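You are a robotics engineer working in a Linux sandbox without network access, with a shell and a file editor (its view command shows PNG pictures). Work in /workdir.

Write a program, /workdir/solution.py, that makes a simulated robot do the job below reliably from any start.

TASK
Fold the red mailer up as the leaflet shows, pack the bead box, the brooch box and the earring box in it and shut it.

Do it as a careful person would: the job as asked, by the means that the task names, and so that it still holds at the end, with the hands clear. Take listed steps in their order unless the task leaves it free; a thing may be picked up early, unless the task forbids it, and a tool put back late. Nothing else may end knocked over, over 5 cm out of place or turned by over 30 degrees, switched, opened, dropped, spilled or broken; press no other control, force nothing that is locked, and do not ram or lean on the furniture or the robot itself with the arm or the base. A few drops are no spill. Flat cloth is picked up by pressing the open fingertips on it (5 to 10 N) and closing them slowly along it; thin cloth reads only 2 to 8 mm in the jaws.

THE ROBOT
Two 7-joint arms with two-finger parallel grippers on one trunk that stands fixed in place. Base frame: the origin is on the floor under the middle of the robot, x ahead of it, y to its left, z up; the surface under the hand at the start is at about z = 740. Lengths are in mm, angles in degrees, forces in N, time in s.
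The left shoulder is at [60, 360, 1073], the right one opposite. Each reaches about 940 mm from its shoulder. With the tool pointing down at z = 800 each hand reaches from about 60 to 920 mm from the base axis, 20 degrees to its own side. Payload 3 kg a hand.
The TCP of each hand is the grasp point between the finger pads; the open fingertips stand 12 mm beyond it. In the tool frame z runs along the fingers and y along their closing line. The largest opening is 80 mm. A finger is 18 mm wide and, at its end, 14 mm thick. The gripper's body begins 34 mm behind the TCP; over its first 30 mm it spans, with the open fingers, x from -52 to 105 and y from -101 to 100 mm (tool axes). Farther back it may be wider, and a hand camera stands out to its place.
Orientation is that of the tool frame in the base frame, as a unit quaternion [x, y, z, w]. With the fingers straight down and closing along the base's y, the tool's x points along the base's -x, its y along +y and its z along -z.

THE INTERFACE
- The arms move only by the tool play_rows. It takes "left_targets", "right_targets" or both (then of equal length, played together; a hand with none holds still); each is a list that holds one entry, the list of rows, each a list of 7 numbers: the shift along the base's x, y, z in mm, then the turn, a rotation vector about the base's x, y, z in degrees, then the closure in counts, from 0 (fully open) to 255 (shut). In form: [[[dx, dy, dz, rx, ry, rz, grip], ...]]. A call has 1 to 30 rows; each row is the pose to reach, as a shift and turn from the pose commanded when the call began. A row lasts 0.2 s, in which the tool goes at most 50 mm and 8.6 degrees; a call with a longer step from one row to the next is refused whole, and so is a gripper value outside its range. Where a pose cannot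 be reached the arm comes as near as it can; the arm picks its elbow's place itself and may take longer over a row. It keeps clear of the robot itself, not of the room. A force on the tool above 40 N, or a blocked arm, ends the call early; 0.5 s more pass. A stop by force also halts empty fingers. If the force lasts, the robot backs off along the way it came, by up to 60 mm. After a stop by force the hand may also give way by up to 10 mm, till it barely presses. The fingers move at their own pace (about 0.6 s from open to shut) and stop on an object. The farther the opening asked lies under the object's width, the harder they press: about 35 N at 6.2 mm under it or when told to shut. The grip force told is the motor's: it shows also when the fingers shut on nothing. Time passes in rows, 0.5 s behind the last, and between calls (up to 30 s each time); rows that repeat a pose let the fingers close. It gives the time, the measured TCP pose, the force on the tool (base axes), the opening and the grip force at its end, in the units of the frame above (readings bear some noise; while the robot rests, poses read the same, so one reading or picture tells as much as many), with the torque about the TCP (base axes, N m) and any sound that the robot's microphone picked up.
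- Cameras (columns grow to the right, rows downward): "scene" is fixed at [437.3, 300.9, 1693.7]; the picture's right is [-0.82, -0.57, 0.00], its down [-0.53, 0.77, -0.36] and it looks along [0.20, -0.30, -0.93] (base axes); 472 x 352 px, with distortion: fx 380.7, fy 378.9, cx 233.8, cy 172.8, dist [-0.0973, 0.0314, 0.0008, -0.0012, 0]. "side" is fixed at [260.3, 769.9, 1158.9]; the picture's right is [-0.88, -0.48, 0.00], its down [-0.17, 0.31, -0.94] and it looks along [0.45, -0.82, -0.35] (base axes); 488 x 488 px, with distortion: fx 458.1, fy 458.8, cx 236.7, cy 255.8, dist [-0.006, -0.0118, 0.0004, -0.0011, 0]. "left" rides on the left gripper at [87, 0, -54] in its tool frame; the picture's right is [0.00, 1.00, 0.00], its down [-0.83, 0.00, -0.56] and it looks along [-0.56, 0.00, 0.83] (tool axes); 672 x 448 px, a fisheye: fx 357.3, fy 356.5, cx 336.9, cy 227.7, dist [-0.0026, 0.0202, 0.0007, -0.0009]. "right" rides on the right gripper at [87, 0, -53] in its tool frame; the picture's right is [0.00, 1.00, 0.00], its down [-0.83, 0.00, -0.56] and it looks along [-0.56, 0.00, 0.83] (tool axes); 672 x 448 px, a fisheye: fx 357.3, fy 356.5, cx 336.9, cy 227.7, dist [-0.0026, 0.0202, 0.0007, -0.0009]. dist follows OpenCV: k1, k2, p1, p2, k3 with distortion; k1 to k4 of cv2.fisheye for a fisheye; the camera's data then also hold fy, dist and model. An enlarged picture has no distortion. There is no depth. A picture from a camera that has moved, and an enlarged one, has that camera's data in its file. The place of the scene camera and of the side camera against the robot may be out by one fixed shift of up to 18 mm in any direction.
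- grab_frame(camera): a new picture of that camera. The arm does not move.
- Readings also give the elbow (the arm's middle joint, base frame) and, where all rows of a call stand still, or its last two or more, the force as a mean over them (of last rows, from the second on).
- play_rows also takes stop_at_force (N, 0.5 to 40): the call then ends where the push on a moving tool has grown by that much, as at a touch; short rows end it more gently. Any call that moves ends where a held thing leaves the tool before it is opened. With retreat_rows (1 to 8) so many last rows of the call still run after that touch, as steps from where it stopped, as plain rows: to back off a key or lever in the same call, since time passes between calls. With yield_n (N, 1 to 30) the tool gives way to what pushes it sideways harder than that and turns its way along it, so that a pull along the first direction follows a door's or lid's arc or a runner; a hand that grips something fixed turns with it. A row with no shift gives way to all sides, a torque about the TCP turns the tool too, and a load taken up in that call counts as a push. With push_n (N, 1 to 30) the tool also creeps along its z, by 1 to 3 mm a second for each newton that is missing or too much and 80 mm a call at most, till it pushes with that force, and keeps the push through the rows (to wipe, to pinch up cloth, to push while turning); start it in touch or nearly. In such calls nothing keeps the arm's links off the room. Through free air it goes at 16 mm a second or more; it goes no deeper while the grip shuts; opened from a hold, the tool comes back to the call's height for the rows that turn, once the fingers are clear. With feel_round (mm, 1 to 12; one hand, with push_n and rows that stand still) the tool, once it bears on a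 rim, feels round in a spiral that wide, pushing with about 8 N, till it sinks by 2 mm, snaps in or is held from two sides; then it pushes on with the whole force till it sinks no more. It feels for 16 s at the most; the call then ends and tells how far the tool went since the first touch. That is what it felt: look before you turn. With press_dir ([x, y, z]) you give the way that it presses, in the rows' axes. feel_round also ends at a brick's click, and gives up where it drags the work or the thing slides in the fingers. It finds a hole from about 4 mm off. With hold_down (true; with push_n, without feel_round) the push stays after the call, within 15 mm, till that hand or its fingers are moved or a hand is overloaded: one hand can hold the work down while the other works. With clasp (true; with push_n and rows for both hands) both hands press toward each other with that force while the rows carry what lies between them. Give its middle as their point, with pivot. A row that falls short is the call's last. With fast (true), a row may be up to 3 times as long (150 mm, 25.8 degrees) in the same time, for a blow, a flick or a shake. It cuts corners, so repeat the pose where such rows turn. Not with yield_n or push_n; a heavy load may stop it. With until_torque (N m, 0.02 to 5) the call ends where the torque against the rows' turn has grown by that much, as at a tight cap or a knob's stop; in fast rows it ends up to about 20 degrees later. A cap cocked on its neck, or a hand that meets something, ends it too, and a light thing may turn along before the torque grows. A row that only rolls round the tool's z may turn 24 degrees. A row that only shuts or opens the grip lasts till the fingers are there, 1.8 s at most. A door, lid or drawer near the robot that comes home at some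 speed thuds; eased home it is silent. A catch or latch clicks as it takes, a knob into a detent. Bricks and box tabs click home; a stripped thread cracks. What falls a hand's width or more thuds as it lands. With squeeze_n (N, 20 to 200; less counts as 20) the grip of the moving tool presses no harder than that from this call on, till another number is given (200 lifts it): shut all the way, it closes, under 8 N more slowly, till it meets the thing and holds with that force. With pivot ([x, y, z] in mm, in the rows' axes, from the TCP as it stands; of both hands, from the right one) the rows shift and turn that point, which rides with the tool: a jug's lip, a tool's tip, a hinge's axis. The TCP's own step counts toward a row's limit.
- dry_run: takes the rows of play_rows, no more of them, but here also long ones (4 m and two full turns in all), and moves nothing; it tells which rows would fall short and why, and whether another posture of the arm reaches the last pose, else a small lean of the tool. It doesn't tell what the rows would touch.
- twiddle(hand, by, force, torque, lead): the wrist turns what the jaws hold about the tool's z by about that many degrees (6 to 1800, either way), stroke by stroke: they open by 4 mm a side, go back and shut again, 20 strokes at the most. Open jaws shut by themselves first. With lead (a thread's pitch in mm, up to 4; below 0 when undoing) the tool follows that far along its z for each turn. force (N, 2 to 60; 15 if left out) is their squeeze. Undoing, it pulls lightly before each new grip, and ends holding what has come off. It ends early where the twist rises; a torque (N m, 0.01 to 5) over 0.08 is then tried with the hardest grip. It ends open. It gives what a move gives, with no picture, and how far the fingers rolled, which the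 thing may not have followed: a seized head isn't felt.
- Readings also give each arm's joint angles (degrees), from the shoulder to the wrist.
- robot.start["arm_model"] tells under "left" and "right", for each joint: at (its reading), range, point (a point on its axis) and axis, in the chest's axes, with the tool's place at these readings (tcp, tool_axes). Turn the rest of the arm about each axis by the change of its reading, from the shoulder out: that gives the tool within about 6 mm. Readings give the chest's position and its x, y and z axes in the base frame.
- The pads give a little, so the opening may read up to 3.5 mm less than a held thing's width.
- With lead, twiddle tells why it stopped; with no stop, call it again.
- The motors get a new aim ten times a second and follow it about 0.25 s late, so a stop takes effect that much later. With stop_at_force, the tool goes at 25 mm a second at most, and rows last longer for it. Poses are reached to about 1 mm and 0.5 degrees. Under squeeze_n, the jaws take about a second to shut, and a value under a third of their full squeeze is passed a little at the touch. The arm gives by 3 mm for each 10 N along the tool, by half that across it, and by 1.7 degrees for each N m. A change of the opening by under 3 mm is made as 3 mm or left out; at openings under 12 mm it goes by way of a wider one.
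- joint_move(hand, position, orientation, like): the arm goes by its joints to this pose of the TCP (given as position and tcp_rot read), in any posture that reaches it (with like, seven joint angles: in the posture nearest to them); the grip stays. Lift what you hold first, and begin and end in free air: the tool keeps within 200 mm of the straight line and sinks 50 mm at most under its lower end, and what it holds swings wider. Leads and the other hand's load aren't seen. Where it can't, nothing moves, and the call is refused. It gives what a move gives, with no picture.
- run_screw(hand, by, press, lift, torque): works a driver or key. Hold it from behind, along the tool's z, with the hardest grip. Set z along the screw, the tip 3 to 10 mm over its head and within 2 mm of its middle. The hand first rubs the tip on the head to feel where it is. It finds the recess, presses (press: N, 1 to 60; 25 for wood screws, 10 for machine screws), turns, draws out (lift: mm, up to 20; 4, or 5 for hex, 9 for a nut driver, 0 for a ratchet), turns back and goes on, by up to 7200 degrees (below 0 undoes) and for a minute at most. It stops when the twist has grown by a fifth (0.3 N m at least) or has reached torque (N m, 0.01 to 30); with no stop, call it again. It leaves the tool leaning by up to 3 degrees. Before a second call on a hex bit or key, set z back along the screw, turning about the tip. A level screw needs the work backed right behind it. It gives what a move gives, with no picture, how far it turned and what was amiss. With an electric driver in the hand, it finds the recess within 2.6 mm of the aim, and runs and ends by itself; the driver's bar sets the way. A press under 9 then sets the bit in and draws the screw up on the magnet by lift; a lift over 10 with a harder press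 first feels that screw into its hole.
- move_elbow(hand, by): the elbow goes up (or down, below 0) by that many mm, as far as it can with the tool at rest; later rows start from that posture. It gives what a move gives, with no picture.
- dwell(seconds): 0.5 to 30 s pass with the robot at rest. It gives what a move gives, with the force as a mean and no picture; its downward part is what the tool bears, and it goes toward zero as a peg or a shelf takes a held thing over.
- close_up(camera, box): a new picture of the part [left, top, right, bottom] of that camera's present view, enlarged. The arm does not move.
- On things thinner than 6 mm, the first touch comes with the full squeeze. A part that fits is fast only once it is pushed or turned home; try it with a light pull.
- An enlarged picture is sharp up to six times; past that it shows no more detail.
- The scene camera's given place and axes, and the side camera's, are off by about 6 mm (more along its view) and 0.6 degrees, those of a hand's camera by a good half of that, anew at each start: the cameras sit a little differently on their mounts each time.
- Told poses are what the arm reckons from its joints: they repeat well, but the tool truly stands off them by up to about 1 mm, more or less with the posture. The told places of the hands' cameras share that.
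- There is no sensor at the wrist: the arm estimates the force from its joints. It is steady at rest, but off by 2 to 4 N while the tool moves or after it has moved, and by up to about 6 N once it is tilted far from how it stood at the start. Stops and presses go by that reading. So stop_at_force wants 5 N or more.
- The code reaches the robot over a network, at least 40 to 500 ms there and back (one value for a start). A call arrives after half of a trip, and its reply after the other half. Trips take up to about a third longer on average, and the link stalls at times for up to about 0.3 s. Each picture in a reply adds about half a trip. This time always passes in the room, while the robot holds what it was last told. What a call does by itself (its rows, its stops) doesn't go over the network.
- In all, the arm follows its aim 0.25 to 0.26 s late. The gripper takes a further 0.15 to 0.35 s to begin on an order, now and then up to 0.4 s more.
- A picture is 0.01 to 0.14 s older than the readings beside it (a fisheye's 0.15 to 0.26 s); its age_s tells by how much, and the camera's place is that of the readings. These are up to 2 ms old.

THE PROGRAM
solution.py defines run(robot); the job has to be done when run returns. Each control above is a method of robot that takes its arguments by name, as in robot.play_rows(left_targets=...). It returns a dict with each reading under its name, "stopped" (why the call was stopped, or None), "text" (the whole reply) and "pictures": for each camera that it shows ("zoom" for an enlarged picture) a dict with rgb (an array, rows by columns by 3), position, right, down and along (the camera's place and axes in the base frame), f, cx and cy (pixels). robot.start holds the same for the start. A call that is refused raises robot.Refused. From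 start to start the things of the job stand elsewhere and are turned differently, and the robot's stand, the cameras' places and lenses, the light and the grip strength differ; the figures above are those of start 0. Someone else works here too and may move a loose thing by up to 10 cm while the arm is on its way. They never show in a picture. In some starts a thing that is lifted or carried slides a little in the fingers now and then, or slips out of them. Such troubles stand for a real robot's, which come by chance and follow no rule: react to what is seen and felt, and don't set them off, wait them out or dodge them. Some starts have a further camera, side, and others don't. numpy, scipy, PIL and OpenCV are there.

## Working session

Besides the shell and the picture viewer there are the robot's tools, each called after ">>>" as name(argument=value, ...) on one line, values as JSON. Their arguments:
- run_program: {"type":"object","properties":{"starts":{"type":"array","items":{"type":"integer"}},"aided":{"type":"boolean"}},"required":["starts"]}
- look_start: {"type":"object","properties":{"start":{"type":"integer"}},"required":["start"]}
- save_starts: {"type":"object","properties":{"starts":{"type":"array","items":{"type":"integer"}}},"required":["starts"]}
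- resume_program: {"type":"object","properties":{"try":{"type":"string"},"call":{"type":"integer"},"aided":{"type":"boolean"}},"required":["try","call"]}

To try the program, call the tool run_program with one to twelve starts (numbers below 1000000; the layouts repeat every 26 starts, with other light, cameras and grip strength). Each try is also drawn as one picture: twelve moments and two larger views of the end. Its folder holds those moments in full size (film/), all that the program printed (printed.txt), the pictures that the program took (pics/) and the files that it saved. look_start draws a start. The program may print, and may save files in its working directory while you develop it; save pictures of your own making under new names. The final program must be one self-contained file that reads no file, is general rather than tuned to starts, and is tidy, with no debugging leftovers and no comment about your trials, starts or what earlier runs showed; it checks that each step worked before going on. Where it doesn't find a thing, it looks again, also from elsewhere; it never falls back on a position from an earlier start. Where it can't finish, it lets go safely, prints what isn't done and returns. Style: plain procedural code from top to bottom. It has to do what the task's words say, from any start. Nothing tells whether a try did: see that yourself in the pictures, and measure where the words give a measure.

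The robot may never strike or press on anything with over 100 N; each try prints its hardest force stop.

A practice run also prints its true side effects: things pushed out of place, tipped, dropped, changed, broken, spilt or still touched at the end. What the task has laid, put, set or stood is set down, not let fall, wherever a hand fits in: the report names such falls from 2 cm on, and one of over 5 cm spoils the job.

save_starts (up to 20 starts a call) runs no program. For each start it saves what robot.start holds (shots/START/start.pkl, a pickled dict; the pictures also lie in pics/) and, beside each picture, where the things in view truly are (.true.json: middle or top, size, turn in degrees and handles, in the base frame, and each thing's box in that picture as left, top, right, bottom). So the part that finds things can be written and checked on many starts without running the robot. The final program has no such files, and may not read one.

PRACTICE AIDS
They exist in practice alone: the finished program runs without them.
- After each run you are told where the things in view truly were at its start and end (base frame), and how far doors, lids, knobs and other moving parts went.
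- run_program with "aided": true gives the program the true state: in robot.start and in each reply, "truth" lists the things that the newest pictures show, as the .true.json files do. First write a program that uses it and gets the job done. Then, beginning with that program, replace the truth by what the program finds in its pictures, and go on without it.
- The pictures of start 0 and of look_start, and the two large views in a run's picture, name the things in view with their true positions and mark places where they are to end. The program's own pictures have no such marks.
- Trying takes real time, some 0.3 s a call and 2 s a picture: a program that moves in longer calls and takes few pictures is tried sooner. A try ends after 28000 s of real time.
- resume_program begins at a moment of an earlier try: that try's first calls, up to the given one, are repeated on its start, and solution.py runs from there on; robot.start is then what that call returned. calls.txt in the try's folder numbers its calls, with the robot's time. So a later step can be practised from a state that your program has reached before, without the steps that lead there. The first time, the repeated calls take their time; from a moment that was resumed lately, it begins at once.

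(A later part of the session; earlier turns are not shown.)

```bash
cd /workdir; cut -c1-200 runs/030_start35/log.txt
```

```text
0 find_blank () c0 t0
  boxes ea:q0.94,-5.2,3.3,-0 br:q0.98,-5.4,1.6,0 be:q0.92,-5.0,1.0,-0
  blank c20 t42 M-0.6,0.9,0.0 
  z 740.6 at [ 594. -131.  -87.] work [ 565. -185.  -92.] mounts [0.9, 1.7, 3.4, -0.3, -0.3, -0.0, 0.6, 0.1, 3.7, -0.1, -0.2, 0.2]
1 start_folding () c22 t42
  look l  c30 t60 M-1.1,1.9,0.0 
       saw 0.93 err 1.0,-0.7,0.0 
  pry_front_up c42 t83 M-1.6,3.6,-0.4 F=38
  carry_to_workplace c50 t99 M-2.7,2.7,0.1 F=69
  look r  c54 t102 M-3.1,2.5,-0.3 F=69
       saw 0.79 err 0.9,-0.3,0.1 
  raise_back c67 t140 M-0.6,1.5,0.2 F=69 B=38
  look r B,F c74 t154 M-1.0,3.1,-0.1 F=49
       saw 0.93 err 0.8,-0.9,-0.0 
2 stand_ends_up (1,) c74 t154
  look r  c82 t166 M-0.7,0.9,-0.0 F=49 B=38
       saw 0.93 err 1.0,-0.5,-0.0 
  overfold_back c93 t201 M0.1,-2.1,-1.1 F=49 B=85 Lbe=-6
  look r B c97 t204 M0.4,-1.7,-0.7 F=49 B=85 Lbe=-6
       saw 0.90 err 1.3,-0.4,-0.2 Lbe=0/-6
  overfold_front c105 t227 M-0.9,5.1,1.2 F=84 B=85 Lbe=-6
  look r F c109 t230 M-0.8,5.0,1.0 F=84 B=85 Lbe=-6
       saw 0.90 err 1.4,-0.3,-0.1 Lbe=0/-6
  fold_ears c122 t273 M-1.5,-0.0,0.3 Lbe=-6 Rfe=77 Rbe=78
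  look r Rfe,Rbe,F,B c127 t281 M-1.4,0.0,-0.0 F=73 B=74 Lbe=-6 Rfe=77
       saw 0.87 err 0.8,-0.5,-0.1 F=66/73 Lbe=0/-6
3 stand_ends_up (-1,) c130 t288
  look l  c137 t303 M-0.9,0.4,0.2 F=73 B=74 Rfe=77 Rbe=78
       saw 0.94 err 0.9,-0.5,0.0 F=64/73
  VISION WRONG
  fold_ears c150 t345 M0.0,1.3,-0.8 Lfe=79 Lbe=78 Rfe=77 Rbe=78
  look l Lfe,Lbe,F,B c154 t352 M-0.0,1.4,-0.3 F=74 B=75 Lfe=79 Rfe=77 Rbe=78
       saw 0.93 err 1.0,-0.8,0.1 
4 build_side_wall (1,) c157 t359
  look r  c160 t365 M-0.8,0.3,-0.6 Lfe=78 Lbe=77 Rfe=77 Rbe=78
       saw 0.89 err 1.0,-0.2,0.4 Lbe=81/77
  raise_flap c172 t397 M-2.5,1.4,-0.3 F=90 B=75 Lfe=78 Lbe=77 Ro=46
  look r Ro c176 t404 M-2.8,1.2,0.0 F=90 B=75 Lfe=78 Lbe=77 Rfe=85 Rbe=78
       saw 0.85 err 0.8,-0.1,-0.4 Rfe=79/85
  nudge_back_wall c179 t414 M-0.3,0.1,0.4 F=90 B=84 Lfe=78 Lbe=77 Rfe=85 Rbe=78
  roll_flap c191 t430 M-0.6,0.5,0.1 F=90 B=80 Lfe=78 Lbe=77 Rfe=89 Rbe=90 Ro=89 Rt=77 Ri=66
   seat start [70.5, -13.9, 27.5] F[-1, -1, 2] w39.7 g0 M-0.6,0.5,0.1 F=90 B=80 Rfe=89 Rbe=90 Ro=88 Rt=77 Ri=66
   seat (27, 26, 90.6, 0, 0) [77.4, -13.3, 27.3] F[-1, -2, -1] w26.2 g2 M-0.6,0.7,0.4 F=90 B=80 Rfe=89 Rbe=89 Ro=89 Rt=76 Ri=82
   seat (27, 15, 90.6, 0, 0) [82.6, -14.0, 27.6] F[0, -1, -2] w14.7 g4 M-0.4,0.3,0.1 F=90 B=80 Rfe=89 Rbe=89 Ro=89 Rt=74 Ri=99
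   seat (27, 6, 90.6, 0, 0) [85.4, -14.0, 27.5] F[-4, -1, 1] w9.1 g15 M0.5,0.1,0.4 F=90 B=81 Rfe=90 Rbe=90 Ro=90 Rt=68 Ri=112
   seat (19, 6, 90.6, 0, 0) [85.5, -13.6, 27.1] F[-3, -7, 18] w9.1 g16 M0.5,0.1,0.4 F=90 B=81 Rfe=90 Rbe=90 Ro=90 Rt=70 Ri=110
   seat (17, 6, 90.6, 0, 0) [85.6, -13.1, 25.5] F[-3, -7, 20] w9.3 g16 M0.5,0.1,0.4 F=90 B=81 Rfe=90 Rbe=90 Ro=90 Rt=72 Ri=108
   seat (17, 13, 90.6, 0, 0) [84.7, -13.4, 21.2] F[4, -2, 8] w12.3 g0 M-0.6,0.3,0.1 F=90 B=81 Rfe=90 Rbe=91 Ro=90 Rt=72 Ri=107
   seat (17, 6, 90.6, 0, 0) [85.1, -13.2, 21.1] F[-5, -3, 8] w9.1 g24 M-0.1,0.1,0.5 F=89 B=82 Rfe=90 Rbe=90 Ro=90 Rt=74 Ri=106
   seat (17, 17, 90.6, 0, 0) [83.2, -12.8, 20.5] F[5, -2, 9] w17.3 g0 M-1.2,0.6,0.5 F=89 B=82 Rfe=90 Rbe=91 Ro=90 Rt=78 Ri=101
   seat (27, 26, 90.6, 0, 0) [77.4, -13.8, 26.7] F[1, 0, -2] w26.2 g0 M-0.6,0.7,0.4 F=90 B=82 Rfe=90 Rbe=90 Ro=90 Rt=78 Ri=102
   seat (27, 15, 90.6, 0, 0) [83.2, -14.0, 26.6] F[0, 0, -1] w15.2 g0 M-0.6,0.7,0.4 F=90 B=82 Rfe=90 Rbe=89 Ro=90 Rt=77 Ri=102
   seat (27, 6, 90.6, 0, 0) [86.3, -13.9, 26.6] F[-5, -2, -1] w9.1 g24 M0.8,0.5,0.5 F=89 B=82 Rfe=90 Rbe=89 Ro=90 Rt=76 Ri=104
   seat (16, 6, 90.6, 0, 0) [86.1, -13.6, 26.3] F[-3, -9, 26] w9.3 g24 M0.8,0.7,0.5 F=89 B=82 Rfe=90 Rbe=89 Ro=90 Rt=77 Ri=103
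  ! c218 t450 go<seat_tab heard: click
   seat (14, 6, 90.6, 0, 0) [86.0, -13.4, 26.1] F[-2, -10, 28] w9.3 g24 M0.8,0.7,0.5 F=89 B=82 Rfe=90 Rbe=89 Ro=90 Rt=80 Ri=100
  look r Ro c227 t464 M-0.5,-0.5,0.0 Lfe=78 Lbe=77 Rfe=90 Rt=80
       saw 0.89 err 0.6,1.0,0.2 Rt=85/80
5 build_side_wall (-1,) c227 t464
  look l  c230 t469 M-0.4,-0.3,-0.2 F=90 Lfe=78 Rfe=90 Rbe=89 Ro=90 Rt=80 Ri=99
       saw 0.93 err 0.3,-0.1,0.5 Rt=85/80 Ri=95/99
  raise_flap c242 t500 M0.8,0.1,-0.0 F=90 B=88 Rfe=90 Rbe=89 Ro=90 Rt=80 Ri=99
  look l Lo c246 t506 M0.8,0.1,-0.0 F=90 B=88 Lfe=86 Lbe=84 Rfe=90 Rbe=89 Ro=90 Rt=80 Ri=99
       saw 0.90 err 1.4,0.5,0.0 Rt=85/80 Ri=95/99
  roll_flap c257 t528 M-1.3,-0.6,0.0 F=90 Lfe=90 Lbe=90 Lo=90 Lt=99 Li=40 Rfe=90 Rbe=89 Ro=90 Rt=80 Ri=99
   seat start [-70.3, -14.4, 27.9] F[1, 2, 2] w40.3 g1 M-1.3,-0.6,0.0 F=90 Lfe=90 Lbe=90 Lo=90 Lt=99 Li=40
   seat (27, 26, 90.6, 0, 0) [-77.2, -14.4, 27.3] F[1, 4, -1] w25.9 g2 M-1.3,-1.1,0.2 F=90 Lfe=90 Lbe=90 Lo=90 Lt=99 Li=56
   seat (27, 15, 90.6, 0, 0) [-81.8, -14.2, 28.4] F[3, 3, -1] w19.0 g18 M-2.3,-0.6,0.0 F=90 Lfe=89 Lbe=89 Lo=89 Lt=90 Li=75
   seat (27, 6, 90.6, 0, 0) [-86.9, -13.8, 29.5] F[2, 2, 4] w9.1 g18 M-2.3,-0.2,0.2 F=89 Lfe=90 Lbe=90 Lo=90 Lt=69 Li=111
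   seat (19, 6, 90.6, 0, 0) [-86.8, -13.7, 29.1] F[-2, -2, 19] w9.1 g20 M-2.3,-0.4,0.2 F=89 Lfe=90 Lbe=90 Lo=90 Lt=73 Li=107
  ! c268 t537 go<seat_tab heard: click
   seat (17, 6, 90.6, 0, 0) [-86.7, -13.6, 28.3] F[-2, -4, 21] w9.4 g20 M-2.3,-0.4,0.2 F=89 Lfe=90 Lbe=90 Lo=90 Lt=80 Li=100
  look l Lo c277 t552 M-1.4,-1.2,0.5 Lfe=90 Lt=81 Rfe=90 Rbe=90 Ro=90 Rt=80 Ri=99
       saw 0.91 err 1.0,0.5,-0.1 Lt=85/81 Rt=85/80 Ri=95/99
6 pack_box ('bead box',) c277 t552
  boxes ea:q1.00,0.2,1.8,-0 br:q0.98,0.1,0.4,1 be:q0.92,0.7,0.4,0
  boxes ea:q0.92,0.5,3.4,-0 br:q0.84,0.4,1.4,0 be:q1.00,1.0,1.3,-0
  set_box_in c291 t579 M0.2,0.1,-0.3 F=90 B=89 Lfe=90 Lbe=89 Lo=90 Lt=81 Li=99 Rt=80
  area 2853.0 be:[-45.8, -3.6, 10.4]y89 ea:[-511.3, 3.3, 13.4]y76 br:[-434.8, -9.9, 13.4]y80 M0.2,0.1,-0.3 F=90 B=89 Lfe=90 Lo=90 Lt=81 Li=99 Rt=80
7 pack_box ('earring box',) c294 t581
  boxes ea:q0.85,0.1,0.2,-1 br:q0.92,0.4,-0.5,0
  boxes ea:q0.84,0.7,0.4,-0 br:q0.94,1.0,-0.7,1
  set_box_in c308 t608 M0.0,0.4,-0.1 F=90 B=89 Lt=81 Rfe=90 Rbe=90 Ro=90 Rt=80 Ri=99
  area 5337.0 be:[-44.8, -3.6, 10.4]y89 ea:[43.3, -3.4, 10.4]y-90 br:[-434.8, -9.9, 13.4]y80 M0.2,0.4,-0.2 F=90 B=89 Lfe=90 Lo=90 Lt=81 Li=99 Rt=80
8 pack_box ('brooch box',) c311 t611
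  boxes br:q0.83,-0.2,-0.3,1
  boxes br:q0.97,0.2,0.2,-0
  boxes br:q0.98,0.2,0.8,-0
  set_box_in c327 t638 M0.2,0.4,-0.2 F=90 B=89 Lo=90 Lt=81 Li=99 Rt=80 Ri=99
  area 7398.0 be:[-44.8, -3.6, 10.4]y89 ea:[43.3, -3.4, 10.4]y-90 br:[-2.8, -2.1, 10.4]y-90 M0.2,0.4,-0.2 F=90 B=89 Lfe=90 Lo=90 Lt=81 Li=99 Rt=80
9 shut_mailer () c330 t641
  look l  c333 t644 M0.1,0.4,0.1 Lfe=90 Lo=90 Lt=81 Rfe=90 Rbe=90 Ro=90 Rt=80 Ri=99
       saw 0.91 err 1.3,0.4,-0.2 Lt=85/81 Rt=85/80 Ri=95/99
  look l  c340 t659 M0.6,-0.3,-0.0 F=90 B=89 Lfe=90 Li=98 Rfe=90 Rbe=90 Ro=90 Rt=80 Ri=99
       saw 0.85 err 1.0,0.0,0.6 Rt=85/80 Ri=95/99
  crease_tuck c348 t685 M-1.3,-0.1,-0.4 F=90 B=90 tuck=44 Rfe=90 Rbe=90 Ro=90 Rt=80 Ri=99
  fold_wing c355 t709 M-1.3,-0.1,-0.4 F=90 B=90 Lbe=90 Lt=81 Lw=95 Rfe=90 Rbe=90 Ro=90 Rt=80 Ri=100
  look l tuck,Lw c359 t716 M-1.3,-0.1,-0.4 F=90 B=90 Lfe=90 Li=98 Rfe=90 Rbe=90 Ro=90 Rt=80 Ri=100
       saw 0.83 err 1.5,0.3,0.2 Rt=85/80 Ri=95/100
  TROUBLE there is nothing to hold down
  trouble c369 t739 M-1.7,-0.2,0.1 F=90 B=90 tuck=44 Lfe=90 Lbe=90 Lo=90 Lt=95 Li=84 Lw=95 Rt=80
  recover
  look lr F,B,lid,tuck c383 t766 M-32.9,-23.8,-14.2 Rfe=90 Rbe=90 Ro=90 Rt=80 Ri=100
       saw 0.91 err 1.0,0.3,-0.6 Rt=85/80 Ri=95/100
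  carry_to_workplace c387 t782 M1.0,-0.6,-0.2 F=90 B=90 Lfe=89 Li=84 Rfe=89 Rbe=90 Ro=90 Rt=81 Ri=98
  look l F c394 t792 M0.9,-0.9,0.0 tuck=44 Lfe=89 Lt=95 Lw=95 Rfe=90 Rbe=90 Ro=90 Rt=81 Ri=98
       saw 0.88 err 2.0,0.3,0.1 Lt=68/95 Rt=85/81
  TROUBLE there is nothing to hold down
  trouble c401 t808 M-1.9,-0.1,-0.1 F=90 B=90 tuck=44 Lfe=90 Lbe=90 Lo=90 Lt=95 Li=85 Lw=95 Rt=81
  recover
  look lr F,B,lid,tuck c415 t836 M-8.1,-0.3,0.9 tuck=44 Rfe=90 Rbe=90 Ro=90 Rt=81 Ri=98
       saw 0.86 err 0.8,0.2,-0.0 Rt=85/81
  look l  c418 t842 M-0.6,-0.2,-0.1 F=90 B=90 tuck=44 Lfe=89 Lbe=89 Lo=90 Lt=95 Li=84 Lw=95 Rt=81
       saw 0.88 err 1.6,0.5,-0.0 Lt=60/95 Li=96/84 Lw=65/95 Rt=85/81
  look l  c425 t857 M1.8,-1.2,0.3 F=90 B=90 Lfe=89 Li=84 Rfe=90 Rbe=90 Ro=90 Rt=81 Ri=98
       saw 0.82 err 1.3,0.6,0.2 Li=96/84 Rt=85/81
  fold_wing c431 t886 M-1.3,-0.6,-0.2 F=90 B=90 Lbe=89 Lt=94 Lw=96 Rfe=90 Rbe=90 Ro=90 Rt=81 Ri=98
  look l tuck,Lw c435 t893 M-1.0,-0.9,-0.1 F=90 B=90 Lfe=89 Li=85 Rfe=90 Rbe=90 Ro=90 Rt=81 Ri=98
       saw 0.83 err 1.7,0.1,0.0 Li=96/85 Rt=85/81
  TROUBLE there is nothing to hold down
  trouble c445 t916 M-2.0,0.0,-0.1 F=90 B=90 tuck=44 Lfe=90 Lbe=90 Lo=90 Lt=94 Li=85 Lw=96 Rt=81
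  recover
  look lr F,B,lid,tuck c459 t944 M-37.2,-27.0,-16.3 Rfe=90 Rbe=90 Ro=90 Rt=81 Ri=98
       saw 0.88 err 0.8,0.1,-0.4 Rt=85/81
  look lr F,B,lid,tuck c466 t961 M-0.8,-0.1,0.4 Rfe=90 Rbe=90 Ro=90 Rt=81 Ri=98
       saw 0.89 err 0.8,0.6,-0.4 Rt=85/81
  carry_to_workplace c470 t975 M1.9,-0.2,0.0 F=90 B=90 Lfe=89 Li=85 Rfe=89 Rbe=89 Ro=90 Rt=89 Ri=90
  look l F c477 t984 M1.4,-0.4,0.0 tuck=44 Lfe=89 Lt=95 Lw=96 Rfe=89 Rbe=89 Ro=90 Rt=89 Ri=90
       saw 0.87 err 1.6,0.4,0.3 Lt=65/95 Rt=85/89 Ri=95/90
  TROUBLE there is nothing to hold down
  trouble c484 t1001 M-1.6,-0.3,0.1 F=90 B=90 tuck=44 Lfe=90 Lbe=90 Lo=90 Lt=95 Li=85 Lw=96 Rt=89
  end c491 t1016 M-38.2,-25.9,-16.3 Rfe=89 Rbe=89 Ro=90 Rt=89 Ri=90
cpu 53
```

View /workdir/runs/030_start35/film.png

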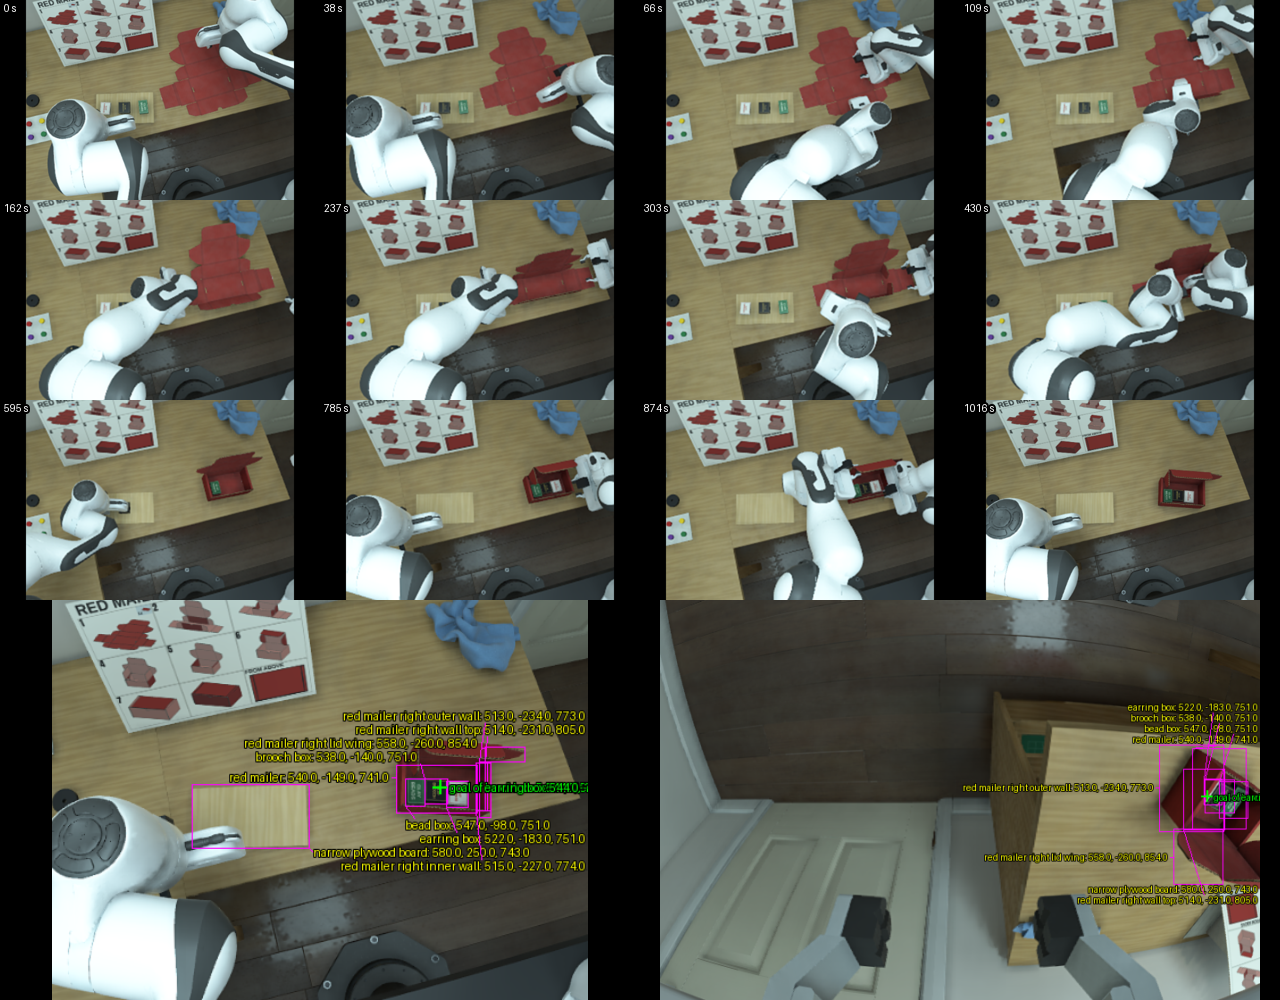

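```bash
cd /workdir; cut -c1-220 runs/030_start36/log.txt | grep -v "^       saw"; grep saw runs/030_start36/log.txt
```

```text
0 find_blank () c0 t0
  boxes be:q0.98,4.3,0.3,1 br:q0.97,3.3,0.2,0 ea:q0.97,2.4,-0.7,-1
  blank c20 t44 M-0.2,0.9,-0.2 
  z 740.5 at [ 615. -139.  -35.] work [ 560. -160.  -92.] mounts [0.3, -1.6, 4.4, 0.0, -0.0, -0.2, 4.4, 4.0, -7.9, -0.1, 0.3, -0.2]
1 start_folding () c22 t44
  look r  c31 t63 M2.0,0.5,0.2 
  pry_front_up c45 t90 M1.7,3.0,0.9 F=36
  carry_to_workplace c53 t108 M3.5,2.5,0.4 F=69
  look r F c59 t114 M2.3,19.7,1.0 F=39
  look l  c67 t129 M-0.8,1.1,-0.1 F=39
  carry_to_workplace c74 t147 M-0.7,1.8,0.1 F=69
  look r  c78 t150 M-0.5,1.8,0.1 F=69
  raise_back c90 t187 M-0.5,0.7,0.2 F=69 B=38
  look r B,F c97 t201 M-0.5,1.0,0.3 F=49
2 stand_ends_up (1,) c97 t201
  look r  c105 t213 M-0.7,0.6,-0.3 F=49 B=38
  overfold_back c115 t247 M0.1,-3.1,-1.3 B=84
  look r B c119 t251 M0.5,-2.7,-1.1 F=49 B=84
  overfold_front c128 t275 M-0.7,5.3,1.0 F=85
  look r F c132 t278 M-0.7,5.0,1.0 F=85 B=84
  fold_ears c145 t322 M-0.7,-0.5,-0.4 Rfe=76 Rbe=78
  look r Rfe,Rbe,F,B c149 t329 M-0.6,-0.2,-0.3 F=74 B=74 Rfe=76
3 stand_ends_up (-1,) c152 t336
  look l  c159 t351 M-1.1,0.4,-0.1 F=74 B=74 Rfe=76 Rbe=78
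  fold_ears c172 t394 M-0.3,1.6,-0.2 Lfe=81 Lbe=77 Rfe=76 Rbe=78
  look l Lfe,Lbe,F,B c176 t401 M-0.3,1.9,-0.2 F=75 B=76 Lfe=81 Rfe=76 Rbe=78
4 build_side_wall (1,) c179 t408
  look r  c182 t414 M-0.8,0.4,-0.1 Lfe=81 Lbe=77 Rfe=76 Rbe=78
  raise_flap c194 t448 M-2.7,0.2,0.0 F=90 B=75 Lfe=81 Lbe=77 Ro=46
  look r Ro c198 t454 M-2.7,0.3,0.2 F=90 B=75 Lfe=81 Lbe=77 Rfe=86 Rbe=78
  nudge_back_wall c201 t464 M-0.7,0.8,0.2 F=90 B=83 Lfe=81 Lbe=77 Rfe=85 Rbe=78
  roll_flap c213 t481 M-0.4,0.7,0.0 F=90 B=79 Lfe=81 Lbe=77 Rfe=89 Rbe=89 Ro=88 Rt=75 Ri=68
   seat start [70.6, -14.6, 27.5] F[-1, 2, 2] w40.0 g1 M-0.4,0.7,0.0 F=90 B=79 Rfe=89 Rbe=89 Ro=88 Rt=75 Ri=68
   seat (27, 26, 90.6, 0, 0) [77.3, -14.5, 27.6] F[-2, 1, -2] w25.0 g1 M-0.6,0.9,0.3 F=90 B=80 Rfe=89 Rbe=89 Ro=89 Rt=73 Ri=86
   seat (27, 15, 90.6, 0, 0) [82.3, -14.1, 26.9] F[-3, 0, -2] w15.4 g2 M0.2,0.7,0.0 F=90 B=80 Rfe=89 Rbe=89 Ro=89 Rt=72 Ri=100
   seat (27, 6, 90.6, 0, 0) [86.2, -14.6, 26.7] F[-6, 0, -2] w9.0 g28 M1.2,0.3,0.0 F=90 B=80 Rfe=90 Rbe=90 Ro=90 Rt=69 Ri=111
   seat (19, 6, 90.6, 0, 0) [86.2, -14.5, 26.6] F[-4, -6, 16] w9.0 g29 M1.2,0.3,0.0 F=90 B=80 Rfe=90 Rbe=90 Ro=90 Rt=69 Ri=111
   seat (17, 6, 90.6, 0, 0) [86.1, -14.4, 26.6] F[-4, -8, 20] w9.0 g29 M1.2,0.3,0.0 F=90 B=81 Rfe=90 Rbe=90 Ro=90 Rt=69 Ri=111
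  ! c226 t492 go<seat_tab stopped in row 3 (right hand): the force on the tool passed its limit at 40 N (the readings are from after the stop); the commanded pose is now the measured one
  TROUBLE the right hand met something
  trouble c226 t492 M-0.0,0.7,0.0 F=90 B=81 Lfe=80 Lbe=77 Rfe=90 Rbe=90 Ro=90 Rt=68 Ri=111
  recover
  ! c237 t515 travel<photograph heard: thud
  look lr F,B,lid,tuck c240 t518 M62.6,-204.6,112.9 
  VISION WRONG
  ! c244 t533 travel<photograph right hand out of reach, approached as far as the arm can: row 7 (row 7: joint 2, 4 at its end (1 is at the shoulder); short by 21.0 mm and 3.0 degrees)
  ! c245 t534 travel<photograph right hand out of reach, approached as far as the arm can: row 1 (row 1: joint 2, 4 at its end (1 is at the shoulder); short by 31.0 mm and 5.0 degrees)
  ! c246 t534 travel<photograph right hand out of reach, approached as far as the arm can: row 1 (row 1: joint 2, 4 at its end (1 is at the shoulder); short by 29.0 mm and 4.0 degrees)
  ! c247 t535 travel<photograph right hand out of reach, approached as far as the arm can: row 1 (row 1: joint 2, 4 at its end (1 is at the shoulder); short by 28.0 mm and 4.0 degrees)
  ! c248 t536 travel<photograph right hand out of reach, approached as far as the arm can: row 1 (row 1: joint 2, 4 at its end (1 is at the shoulder); short by 28.0 mm and 4.0 degrees)
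  look lr F,B,lid,tuck c251 t538 M0.0,0.0,0.0 
  VISION WRONG
  ! c252 t544 travel<photograph right hand out of reach, approached as far as the arm can: row 8 (row 8: joint 2, 4 at its end (1 is at the shoulder); short by 36.0 mm and 6.0 degrees)
  ! c253 t545 travel<photograph right hand out of reach, approached as far as the arm can: row 1 (row 1: joint 2, 4 at its end (1 is at the shoulder); short by 34.0 mm and 5.0 degrees)
  ! c254 t546 travel<photograph right hand out of reach, approached as far as the arm can: row 1 (row 1: joint 2, 4 at its end (1 is at the shoulder); short by 33.0 mm and 5.0 degrees)
  ! c255 t547 travel<photograph right hand out of reach, approached as far as the arm can: row 1 (row 1: joint 2, 4 at its end (1 is at the shoulder); short by 32.0 mm and 5.0 degrees)
  ! c256 t548 travel<photograph right hand out of reach, approached as far as the arm can: row 1 (row 1: joint 2, 4 at its end (1 is at the shoulder); short by 31.0 mm and 5.0 degrees)
  look r  c258 t548 M0.0,0.0,0.0 
  VISION WRONG
  ! c260 t559 travel<pinch_front left hand out of reach, approached as far as the arm can: row 16 (row 16: the arm would meet the other arm; short by 10.0 mm and 1.0 degrees)
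  ! c261 t560 travel<pinch_front left hand out of reach, approached as far as the arm can: row 1 (row 1: the arm would meet the other arm; short by 26.0 mm and 1.0 degrees)
  TROUBLE a pose is out of reach
  trouble c261 t560 M0.0,0.0,0.0 
  recover
  ! c272 t584 travel<photograph right hand out of reach, approached as far as the arm can: row 8 (row 8: joint 2, 4 at its end (1 is at the shoulder); short by 35.0 mm and 5.0 degrees)
  ! c273 t585 travel<photograph right hand out of reach, approached as far as the arm can: row 1 (row 1: joint 2, 4 at its end (1 is at the shoulder); short by 34.0 mm and 5.0 degrees)
  ! c274 t586 travel<photograph right hand out of reach, approached as far as the arm can: row 1 (row 1: joint 2, 4 at its end (1 is at the shoulder); short by 33.0 mm and 5.0 degrees)
  ! c275 t587 travel<photograph right hand out of reach, approached as far as the arm can: row 1 (row 1: joint 2, 4 at its end (1 is at the shoulder); short by 32.0 mm and 5.0 degrees)
  ! c276 t588 travel<photograph right hand out of reach, approached as far as the arm can: row 1 (row 1: joint 2, 4 at its end (1 is at the shoulder); short by 31.0 mm and 5.0 degrees)
  look lr F,B,lid,tuck c279 t591 M0.0,0.0,0.0 
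  VISION WRONG
  ! c280 t598 travel<photograph right hand out of reach, approached as far as the arm can: row 7 (row 7: joint 2, 4 at its end (1 is at the shoulder); short by 18.0 mm and 3.0 degrees)
  ! c281 t599 travel<photograph right hand out of reach, approached as far as the arm can: row 1 (row 1: joint 2, 4 at its end (1 is at the shoulder); short by 27.0 mm and 4.0 degrees)
  ! c282 t600 travel<photograph right hand out of reach, approached as far as the arm can: row 1 (row 1: joint 2, 4 at its end (1 is at the shoulder); short by 27.0 mm and 4.0 degrees)
  ! c283 t601 travel<photograph right hand out of reach, approached as far as the arm can: row 1 (row 1: joint 2, 4 at its end (1 is at the shoulder); short by 26.0 mm and 4.0 degrees)
  ! c284 t602 travel<photograph right hand out of reach, approached as far as the arm can: row 1 (row 1: joint 2, 4 at its end (1 is at the shoulder); short by 25.0 mm and 4.0 degrees)
  look r  c286 t602 M0.0,0.0,0.0 
  VISION WRONG
  ! c288 t612 travel<pinch_front left hand out of reach, approached as far as the arm can: row 16 (row 16: the arm would meet the other arm; short by 21.0 mm and 1.0 degrees)
  TROUBLE a pose is out of reach
  trouble c288 t612 M0.0,0.0,0.0 
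  recover
  ! c299 t636 travel<photograph right hand out of reach, approached as far as the arm can: row 7 (row 7: joint 2, 4 at its end (1 is at the shoulder); short by 19.0 mm and 3.0 degrees)
  ! c300 t637 travel<photograph right hand out of reach, approached as far as the arm can: row 1 (row 1: joint 2, 4 at its end (1 is at the shoulder); short by 29.0 mm and 4.0 degrees)
  ! c301 t638 travel<photograph right hand out of reach, approached as far as the arm can: row 1 (row 1: joint 2, 4 at its end (1 is at the shoulder); short by 28.0 mm and 4.0 degrees)
  ! c302 t639 travel<photograph right hand out of reach, approached as far as the arm can: row 1 (row 1: joint 2, 4 at its end (1 is at the shoulder); short by 27.0 mm and 4.0 degrees)
  ! c303 t640 travel<photograph right hand out of reach, approached as far as the arm can: row 1 (row 1: joint 2, 4 at its end (1 is at the shoulder); short by 26.0 mm and 4.0 degrees)
  look lr F,B,lid,tuck c306 t642 M0.0,0.0,0.0 
  VISION WRONG
  ! c307 t648 travel<photograph right hand out of reach, approached as far as the arm can: row 7 (row 7: joint 2, 4 at its end (1 is at the shoulder); short by 18.0 mm and 3.0 degrees)
  ! c308 t649 travel<photograph right hand out of reach, approached as far as the arm can: row 1 (row 1: joint 2, 4 at its end (1 is at the shoulder); short by 28.0 mm and 4.0 degrees)
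  ! c309 t650 travel<photograph right hand out of reach, approached as far as the arm can: row 1 (row 1: joint 2, 4 at its end (1 is at the shoulder); short by 27.0 mm and 4.0 degrees)
  ! c310 t651 travel<photograph right hand out of reach, approached as far as the arm can: row 1 (row 1: joint 2, 4 at its end (1 is at the shoulder); short by 26.0 mm and 4.0 degrees)
  ! c311 t652 travel<photograph right hand out of reach, approached as far as the arm can: row 1 (row 1: joint 2, 4 at its end (1 is at the shoulder); short by 25.0 mm and 4.0 degrees)
  look r  c313 t652 M0.0,0.0,0.0 
  VISION WRONG
  ! c315 t662 travel<pinch_front left hand out of reach, approached as far as the arm can: row 16 (row 16: the arm would meet the other arm; short by 40.0 mm and 2.0 degrees)
  TROUBLE a pose is out of reach
  trouble c315 t662 M0.0,0.0,0.0 
  end c322 t676 M0.0,0.0,0.0 
cpu 39
       saw 0.93 err 0.0,-0.9,-0.2 
       saw 0.94 err 0.8,-0.3,0.1 
       saw 0.93 err 0.2,-0.7,0.1 
       saw 0.91 err 0.2,-0.2,-0.0 
       saw 0.94 err 0.6,-0.4,-0.1 
       saw 0.93 err 0.8,-0.3,0.3 
       saw 0.93 err 0.8,-0.3,0.1 
       saw 0.94 err 0.9,0.1,0.1 
       saw 0.93 err 0.7,-0.4,0.2 
       saw 0.94 err 0.3,-0.9,0.2 
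       saw 0.94 err 0.2,-0.7,-0.0 
       saw 0.93 err 1.2,0.0,0.1 
       saw 0.92 err 0.7,-0.8,-0.2 Rfe=79/86
       saw 0.00 err -117.6,659.0,-112.9 
       saw 0.00 err -358.3,283.2,0.0 
       saw 0.00 err 323.8,274.2,0.0 
       saw 0.00 err -279.4,321.5,0.0 
       saw 0.00 err 312.3,300.0,0.0 
       saw 0.00 err -358.3,283.2,0.0 
       saw 0.00 err 316.9,289.7,0.0 
```

```bash
cd /workdir; cut -c1-260 runs/030_start50/log.txt
```

```text
0 find_blank () c0 t0
  boxes ea:q0.94,6.4,-2.3,0 br:q0.95,5.1,-3.1,2 be:q0.97,5.2,-3.4,-0
  blank c20 t43 M-1.4,0.3,-0.0 
  z 740.6 at [ 681. -207. -129.] work [ 620. -175.  -95.] mounts [1.4, -5.1, -5.8, -0.2, -0.0, 0.0, -0.8, -0.8, -1.9, 0.0, -0.2, -0.2]
1 start_folding () c22 t43
  look l  c30 t61 M-1.7,0.4,0.1 
       saw 0.93 err 1.0,0.1,-0.0 
  pry_front_up c44 t87 M-2.6,3.5,-1.0 F=38
  carry_to_workplace c52 t105 M-3.2,2.5,0.2 F=69
  look r  c56 t108 M-3.4,2.3,0.1 F=69
       saw 0.93 err 0.1,-0.0,-0.2 
  raise_back c69 t145 M-0.5,-1.7,0.3 F=68 B=37
  look r B,F c76 t159 M-0.7,-0.5,-0.0 F=48
       saw 0.89 err 0.5,-0.4,-0.1 
2 stand_ends_up (1,) c76 t159
  look r  c85 t172 M0.2,1.3,-0.2 F=48 B=37
       saw 0.88 err 0.7,-0.5,0.3 
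  overfold_back c96 t207 M0.4,-1.9,-0.9 B=84
  look r B c100 t210 M0.3,-1.7,-1.0 F=48 B=84
       saw 0.93 err 0.7,-0.5,-0.0 
  overfold_front c109 t233 M-1.0,5.9,1.6 F=85
  look r F c113 t237 M-0.7,5.8,1.3 F=85 B=84
       saw 0.91 err 0.9,0.1,-0.2 
  fold_ears c126 t279 M-1.1,-1.4,0.0 Rfe=76 Rbe=79
  look r Rfe,Rbe,F,B c131 t286 M-0.8,-1.4,0.1 F=77 B=75
       saw 0.90 err 0.3,-0.4,-0.4 F=67/77
  VISION WRONG
3 stand_ends_up (-1,) c134 t293
  look l  c142 t310 M-0.0,0.3,-0.3 F=77 B=75 Rfe=76 Rbe=79
       saw 0.94 err 0.6,-0.2,0.3 
  fold_ears c155 t351 M-1.0,1.2,-0.2 Lfe=80 Lbe=77 Rfe=76 Rbe=79
  look l Lfe,Lbe,F,B c159 t358 M-0.7,1.2,-0.3 F=73 B=74 Lfe=80 Rfe=76 Rbe=79
       saw 0.94 err 1.0,-0.3,0.1 
4 build_side_wall (1,) c162 t364
  look r  c165 t370 M-1.3,0.4,0.0 Lfe=80 Lbe=77 Rfe=76 Rbe=79
       saw 0.89 err 0.3,-1.1,-0.2 
  raise_flap c177 t403 M-2.1,1.3,0.3 F=90 B=74 Lfe=80 Lbe=77 Ro=46
  look r Ro c181 t410 M-2.1,1.4,0.3 F=90 B=74 Lfe=80 Lbe=77 Rfe=85 Rbe=79
       saw 0.86 err -0.0,-0.3,-0.3 Rfe=80/85
  nudge_back_wall c184 t420 M0.8,0.2,0.5 F=90 B=83 Lfe=80 Lbe=77 Rfe=85 Rbe=79
  roll_flap c196 t437 M0.6,0.2,0.3 F=90 B=80 Lfe=80 Lbe=77 Rfe=90 Rbe=90 Ro=90 Rt=67 Ri=76
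   seat start [70.9, -14.4, 27.3] F[-3, 0, 1] w40.0 g1 M0.6,0.2,0.3 F=90 B=80 Rfe=90 Rbe=89 Ro=90 Rt=67 Ri=76
   seat (27, 26, 90.6, 0, 0) [77.9, -14.6, 26.4] F[0, 0, 2] w24.4 g2 M0.0,0.1,0.3 F=90 B=81 Rfe=90 Rbe=90 Ro=90 Rt=67 Ri=93
   seat (27, 15, 90.6, 0, 0) [83.2, -14.4, 26.5] F[-1, -1, 0] w14.8 g1 M0.2,0.3,0.3 F=90 B=81 Rfe=89 Rbe=89 Ro=89 Rt=69 Ri=104
   seat (27, 6, 90.6, 0, 0) [86.5, -14.7, 26.7] F[-5, 0, 0] w9.2 g13 M1.6,0.3,0.3 F=90 B=81 Rfe=90 Rbe=90 Ro=90 Rt=68 Ri=112
   seat (19, 6, 90.6, 0, 0) [86.6, -14.2, 25.6] F[-4, -5, 14] w9.2 g13 M1.4,0.2,0.3 F=90 B=81 Rfe=90 Rbe=90 Ro=90 Rt=69 Ri=111
   seat (17, 6, 90.6, 0, 0) [86.7, -13.6, 24.0] F[-2, -4, 16] w9.2 g12 M1.4,0.2,0.3 F=90 B=81 Rfe=90 Rbe=90 Ro=90 Rt=69 Ri=111
   seat (17, 13, 90.6, 0, 0) [84.2, -13.3, 21.5] F[1, -3, 11] w12.2 g0 M0.6,0.4,0.3 F=90 B=81 Rfe=90 Rbe=90 Ro=90 Rt=70 Ri=108
   seat (17, 6, 90.6, 0, 0) [86.0, -13.2, 21.4] F[-5, 0, 8] w9.2 g16 M0.8,0.2,0.4 F=90 B=81 Rfe=90 Rbe=90 Ro=90 Rt=70 Ri=110
   seat (17, 17, 90.6, 0, 0) [84.0, -12.5, 21.3] F[2, -1, 13] w17.0 g0 M-0.4,0.7,0.5 F=90 B=81 Rfe=90 Rbe=91 Ro=90 Rt=69 Ri=110
   seat (27, 26, 90.6, 0, 0) [78.1, -14.8, 25.5] F[1, 0, -2] w24.8 g1 M0.6,0.2,0.3 F=90 B=81 Rfe=90 Rbe=90 Ro=90 Rt=62 Ri=98
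   seat (27, 15, 90.6, 0, 0) [82.7, -14.7, 26.4] F[-2, -1, 0] w15.2 g1 M0.6,0.2,0.3 F=90 B=81 Rfe=89 Rbe=89 Ro=90 Rt=63 Ri=109
   seat (27, 6, 90.6, 0, 0) [86.9, -14.8, 26.5] F[-3, -2, 0] w8.9 g22 M1.6,0.3,0.3 F=90 B=81 Rfe=90 Rbe=90 Ro=90 Rt=65 Ri=115
   seat (16, 6, 90.6, 0, 0) [86.3, -14.2, 25.6] F[-1, -11, 23] w8.9 g22 M1.0,0.4,0.3 F=90 B=81 Rfe=90 Rbe=90 Ro=90 Rt=66 Ri=114
   seat (14, 6, 90.6, 0, 0) [86.1, -13.8, 24.7] F[-1, -12, 26] w9.2 g21 M1.0,0.4,0.3 F=89 B=81 Rfe=90 Rbe=90 Ro=90 Rt=66 Ri=114
   seat (14, 13, 90.6, 0, 0) [84.8, -12.9, 21.1] F[1, -4, 16] w12.9 g0 M0.5,1.2,0.3 F=89 B=81 Rfe=90 Rbe=91 Ro=90 Rt=72 Ri=107
   seat (14, 6, 90.6, 0, 0) [85.7, -13.0, 20.7] F[-5, -1, 12] w9.2 g21 M0.5,1.0,0.5 F=89 B=82 Rfe=90 Rbe=90 Ro=90 Rt=74 Ri=106
   seat (14, 17, 90.6, 0, 0) [83.9, -12.5, 20.4] F[5, -4, 13] w17.0 g0 M-0.3,0.9,0.7 F=89 B=82 Rfe=90 Rbe=91 Ro=90 Rt=78 Ri=101
  ! c231 t461 go<seat_tab heard: click
   seat (15, 12, 90.6, 0, 0) [84.3, -12.5, 20.2] F[0, -1, 11] w12.2 g0 M-0.3,0.9,0.7 F=89 B=82 Rfe=90 Rbe=90 Ro=90 Rt=80 Ri=99
  look r Ro c240 t477 M0.8,-0.1,0.2 Lfe=80 Lbe=77 Rfe=90 Rt=80
       saw 0.91 err -0.4,0.4,-0.1 Lbe=81/77 Rt=85/80
5 build_side_wall (-1,) c240 t477
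  look l  c243 t481 M0.3,-0.2,0.1 F=90 Lfe=80 Rfe=90 Rbe=89 Ro=90 Rt=80 Ri=100
       saw 0.93 err 0.6,-0.2,0.1 Rt=85/80 Ri=95/100
  raise_flap c255 t511 M-0.2,0.3,-0.0 F=90 B=88 Rfe=90 Rbe=89 Ro=90 Rt=80 Ri=100
  look l Lo c259 t518 M0.3,0.3,-0.0 F=90 B=88 Lfe=85 Lbe=84 Rfe=90 Rbe=89 Ro=90 Rt=80 Ri=100
       saw 0.91 err 1.3,0.5,0.3 Rt=85/80 Ri=95/100
  roll_flap c270 t537 M-1.0,-0.3,-0.3 F=90 Lfe=90 Lbe=90 Lo=90 Lt=99 Li=42 Rfe=90 Rbe=89 Ro=90 Rt=80 Ri=100
   seat start [-70.1, -14.2, 26.8] F[1, 1, 3] w39.6 g1 M-1.0,-0.3,-0.3 F=90 Lfe=90 Lbe=90 Lo=90 Lt=99 Li=42
   seat (27, 26, 90.6, 0, 0) [-77.4, -14.0, 27.0] F[-1, -1, 1] w25.2 g2 M-1.0,-0.3,-0.3 F=90 Lfe=90 Lbe=90 Lo=90 Lt=99 Li=58
   seat (27, 15, 90.6, 0, 0) [-81.6, -13.8, 27.5] F[2, -1, 2] w19.6 g17 M-2.1,-0.1,0.0 F=90 Lfe=89 Lbe=89 Lo=89 Lt=90 Li=74
   seat (27, 6, 90.6, 0, 0) [-87.0, -13.3, 29.7] F[-2, -3, 10] w9.2 g33 M-2.0,0.6,-0.3 F=88 Lfe=90 Lbe=90 Lo=90 Lt=69 Li=111
   seat (19, 6, 90.6, 0, 0) [-86.2, -13.4, 29.2] F[-2, -6, 18] w9.2 g23 M-2.1,0.9,0.0 F=89 Lfe=90 Lbe=90 Lo=90 Lt=70 Li=110
  ! c281 t546 go<seat_tab heard: click
   seat (17, 6, 90.6, 0, 0) [-86.1, -12.7, 26.1] F[0, -5, 17] w9.2 g14 M-1.8,0.6,-0.3 F=89 Lfe=90 Lbe=90 Lo=90 Lt=82 Li=99
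  look l Lo c290 t561 M-1.1,0.5,-0.4 Lfe=89 Lt=82 Rfe=89 Rbe=89 Ro=90 Rt=80 Ri=100
       saw 0.91 err 1.2,0.1,0.5 Rt=85/80 Ri=95/100
6 pack_box ('bead box',) c290 t561
  boxes ea:q0.98,2.5,-2.2,0 br:q0.72,0.4,-2.2,-0 be:q1.00,0.1,-2.2,-1
  boxes ea:q0.94,2.3,-2.0,1 br:q0.98,0.8,-2.0,0 be:q0.88,0.2,-2.1,-0
  set_box_in c304 t590 M-2.2,-0.1,-0.2 F=89 B=89 Lfe=89 Lbe=89 Lo=90 Lt=82 Li=98 Rt=80
  area 2754.0 be:[-47.1, -3.1, 10.4]y90 ea:[-279.4, 193.1, 13.4]y-33 br:[-317.0, 123.9, 13.4]y-28 M-2.2,-0.1,-0.2 F=89 B=89 Lfe=89 Lo=90 Lt=82 Li=98 Rt=80
7 pack_box ('earring box',) c307 t593
  boxes ea:q1.00,-0.1,-0.8,0 br:q1.00,0.2,-0.9,0
  boxes ea:q1.00,0.4,-0.6,0 br:q0.95,0.3,-0.9,0
  ! c312 t602 pick_up_box<pack_box left hand out of reach, approached as far as the arm can: row 1 (row 1: the arm is stretched; short by 25.0 mm and 0.0 degrees)
  TROUBLE a pose is out of reach
  trouble c312 t602 M-14.0,9.9,-4.5 Lfe=89 Lbe=89 Lo=90 Lt=82 Li=98 Ro=90 Rt=80
  recover
  look lr F,B,lid,tuck c326 t627 M-14.0,9.6,-4.5 
       saw 0.94 err 0.6,0.6,0.2 
  boxes ea:q1.00,-0.6,-1.1,0 br:q0.98,-0.2,-1.3,-0
  boxes ea:q0.97,0.3,-0.6,0 br:q1.00,-0.3,-0.2,-1
  ! c331 t640 pick_up_box<pack_box left hand out of reach, approached as far as the arm can: row 1 (row 1: the arm is stretched; short by 21.0 mm and 0.0 degrees)
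  TROUBLE a pose is out of reach
  trouble c331 t640 M-0.6,-0.5,-0.2 B=89 Lfe=89 Lbe=89 Lo=90 Lt=82 Li=98
  recover
  look lr F,B,lid,tuck c344 t663 M-0.6,-0.6,-0.2 
       saw 0.94 err 0.4,0.7,0.2 
  boxes ea:q1.00,-0.1,-1.1,0
  boxes ea:q0.98,0.2,-0.8,0 br:q1.00,-0.3,-0.8,-0
  ! c349 t675 pick_up_box<pack_box left hand out of reach, approached as far as the arm can: row 1 (row 1: the arm is stretched; short by 28.0 mm and 0.0 degrees)
  TROUBLE a pose is out of reach
  trouble c349 t675 M-0.4,-0.6,-0.2 B=89 Lfe=89 Lbe=89 Lo=90 Lt=82 Li=98
  recover
  look lr F,B,lid,tuck c362 t696 M-0.4,-0.7,-0.2 
       saw 0.94 err 0.6,0.7,0.3 
  boxes ea:q1.00,-0.3,-1.5,0
  boxes ea:q0.98,0.1,-1.1,0 br:q1.00,-0.5,-0.8,-0
  ! c367 t708 pick_up_box<pack_box left hand out of reach, approached as far as the arm can: row 1 (row 1: the arm is stretched; short by 29.0 mm and 0.0 degrees)
  TROUBLE a pose is out of reach
  trouble c367 t708 M-0.5,-0.6,-0.3 B=89 Lfe=89 Lbe=89 Lo=90 Lt=82 Li=98
  end c373 t717 M-0.6,-0.7,-0.3 
cpu 34
```

```bash
cd /workdir; cut -c1-220 runs/030_start27/log.txt | head -40
```

```text
0 find_blank () c0 t0
  boxes ea:q0.89,2.4,0.5,-1 br:q0.98,-0.4,-0.2,0 be:q0.84,-1.3,-0.7,0
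  blank c20 t50 M0.3,-0.8,-0.3 
  z 740.4 at [ 611. -168. -139.] work [ 560. -160.  -95.] mounts [2.5, 2.4, 7.0, 0.3, -0.0, 0.2, 2.2, 0.9, -2.9, 0.3, 0.2, 0.3]
1 start_folding () c22 t50
  look l  c29 t72 M-0.2,-0.3,-0.4 
       saw 0.84 err -0.1,1.4,0.1 
  pry_front_up c40 t100 M-1.5,1.7,-1.0 F=38
  carry_to_workplace c48 t123 M-2.6,1.8,-0.2 F=69
  look r  c52 t128 M-3.0,1.7,-0.2 F=69
       saw 0.74 err 0.3,1.0,0.1 
  raise_back c64 t170 M-0.8,-0.4,0.2 F=69 B=32
  look r B,F c71 t185 M-1.1,2.3,-0.2 F=50
       saw 0.54 err 0.5,6.4,2.0 F=61/50
  VISION WRONG
  TROUBLE the back wall did not come up
  trouble c71 t185 M0.0,0.0,0.0 F=50
  recover
  look lr F,B,lid,tuck c84 t213 M-0.1,-0.5,0.2 
       saw 0.45 err 0.6,5.2,0.3 Rfe=5/0 Ro=6/0
  VISION WRONG
  look l  c92 t232 M-7.2,7.9,-5.0 F=49 lid=6
       saw 0.30 err 3.8,-10.2,-0.1 F=69/49 B=11/0 tuck=110/1 Lbe=7/0 Rbe=6/1 Rw=5/1
  VISION WRONG
  carry_to_workplace c99 t253 M0.4,0.4,-0.4 F=70 B=12
  look r  c103 t257 M-0.3,0.6,0.1 F=70 B=11
       saw 0.54 err -0.5,4.8,-1.4 B=0/11 Lo=9/0
  VISION WRONG
  raise_back c116 t300 M-0.6,-0.0,0.0 F=70 B=32
  look r B,F c123 t316 M-0.9,2.7,-0.2 F=52
       saw 0.65 err 0.7,5.8,1.7 F=64/52
  VISION WRONG
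  TROUBLE the back wall did not come up
  trouble c123 t316 M0.0,0.0,0.0 F=52
  recover
  look lr F,B,lid,tuck c136 t343 M-0.1,-0.5,0.1 
       saw 0.44 err 0.8,11.4,0.0 
  VISION WRONG
  look l  c144 t362 M-42.8,62.7,-17.0 F=51 lid=7
       saw 0.56 err 0.8,0.8,-0.1 F=56/51 B=5/1 lid=-2/7 Lbe=9/0 Rbe=10/1 Rw=18/1
```

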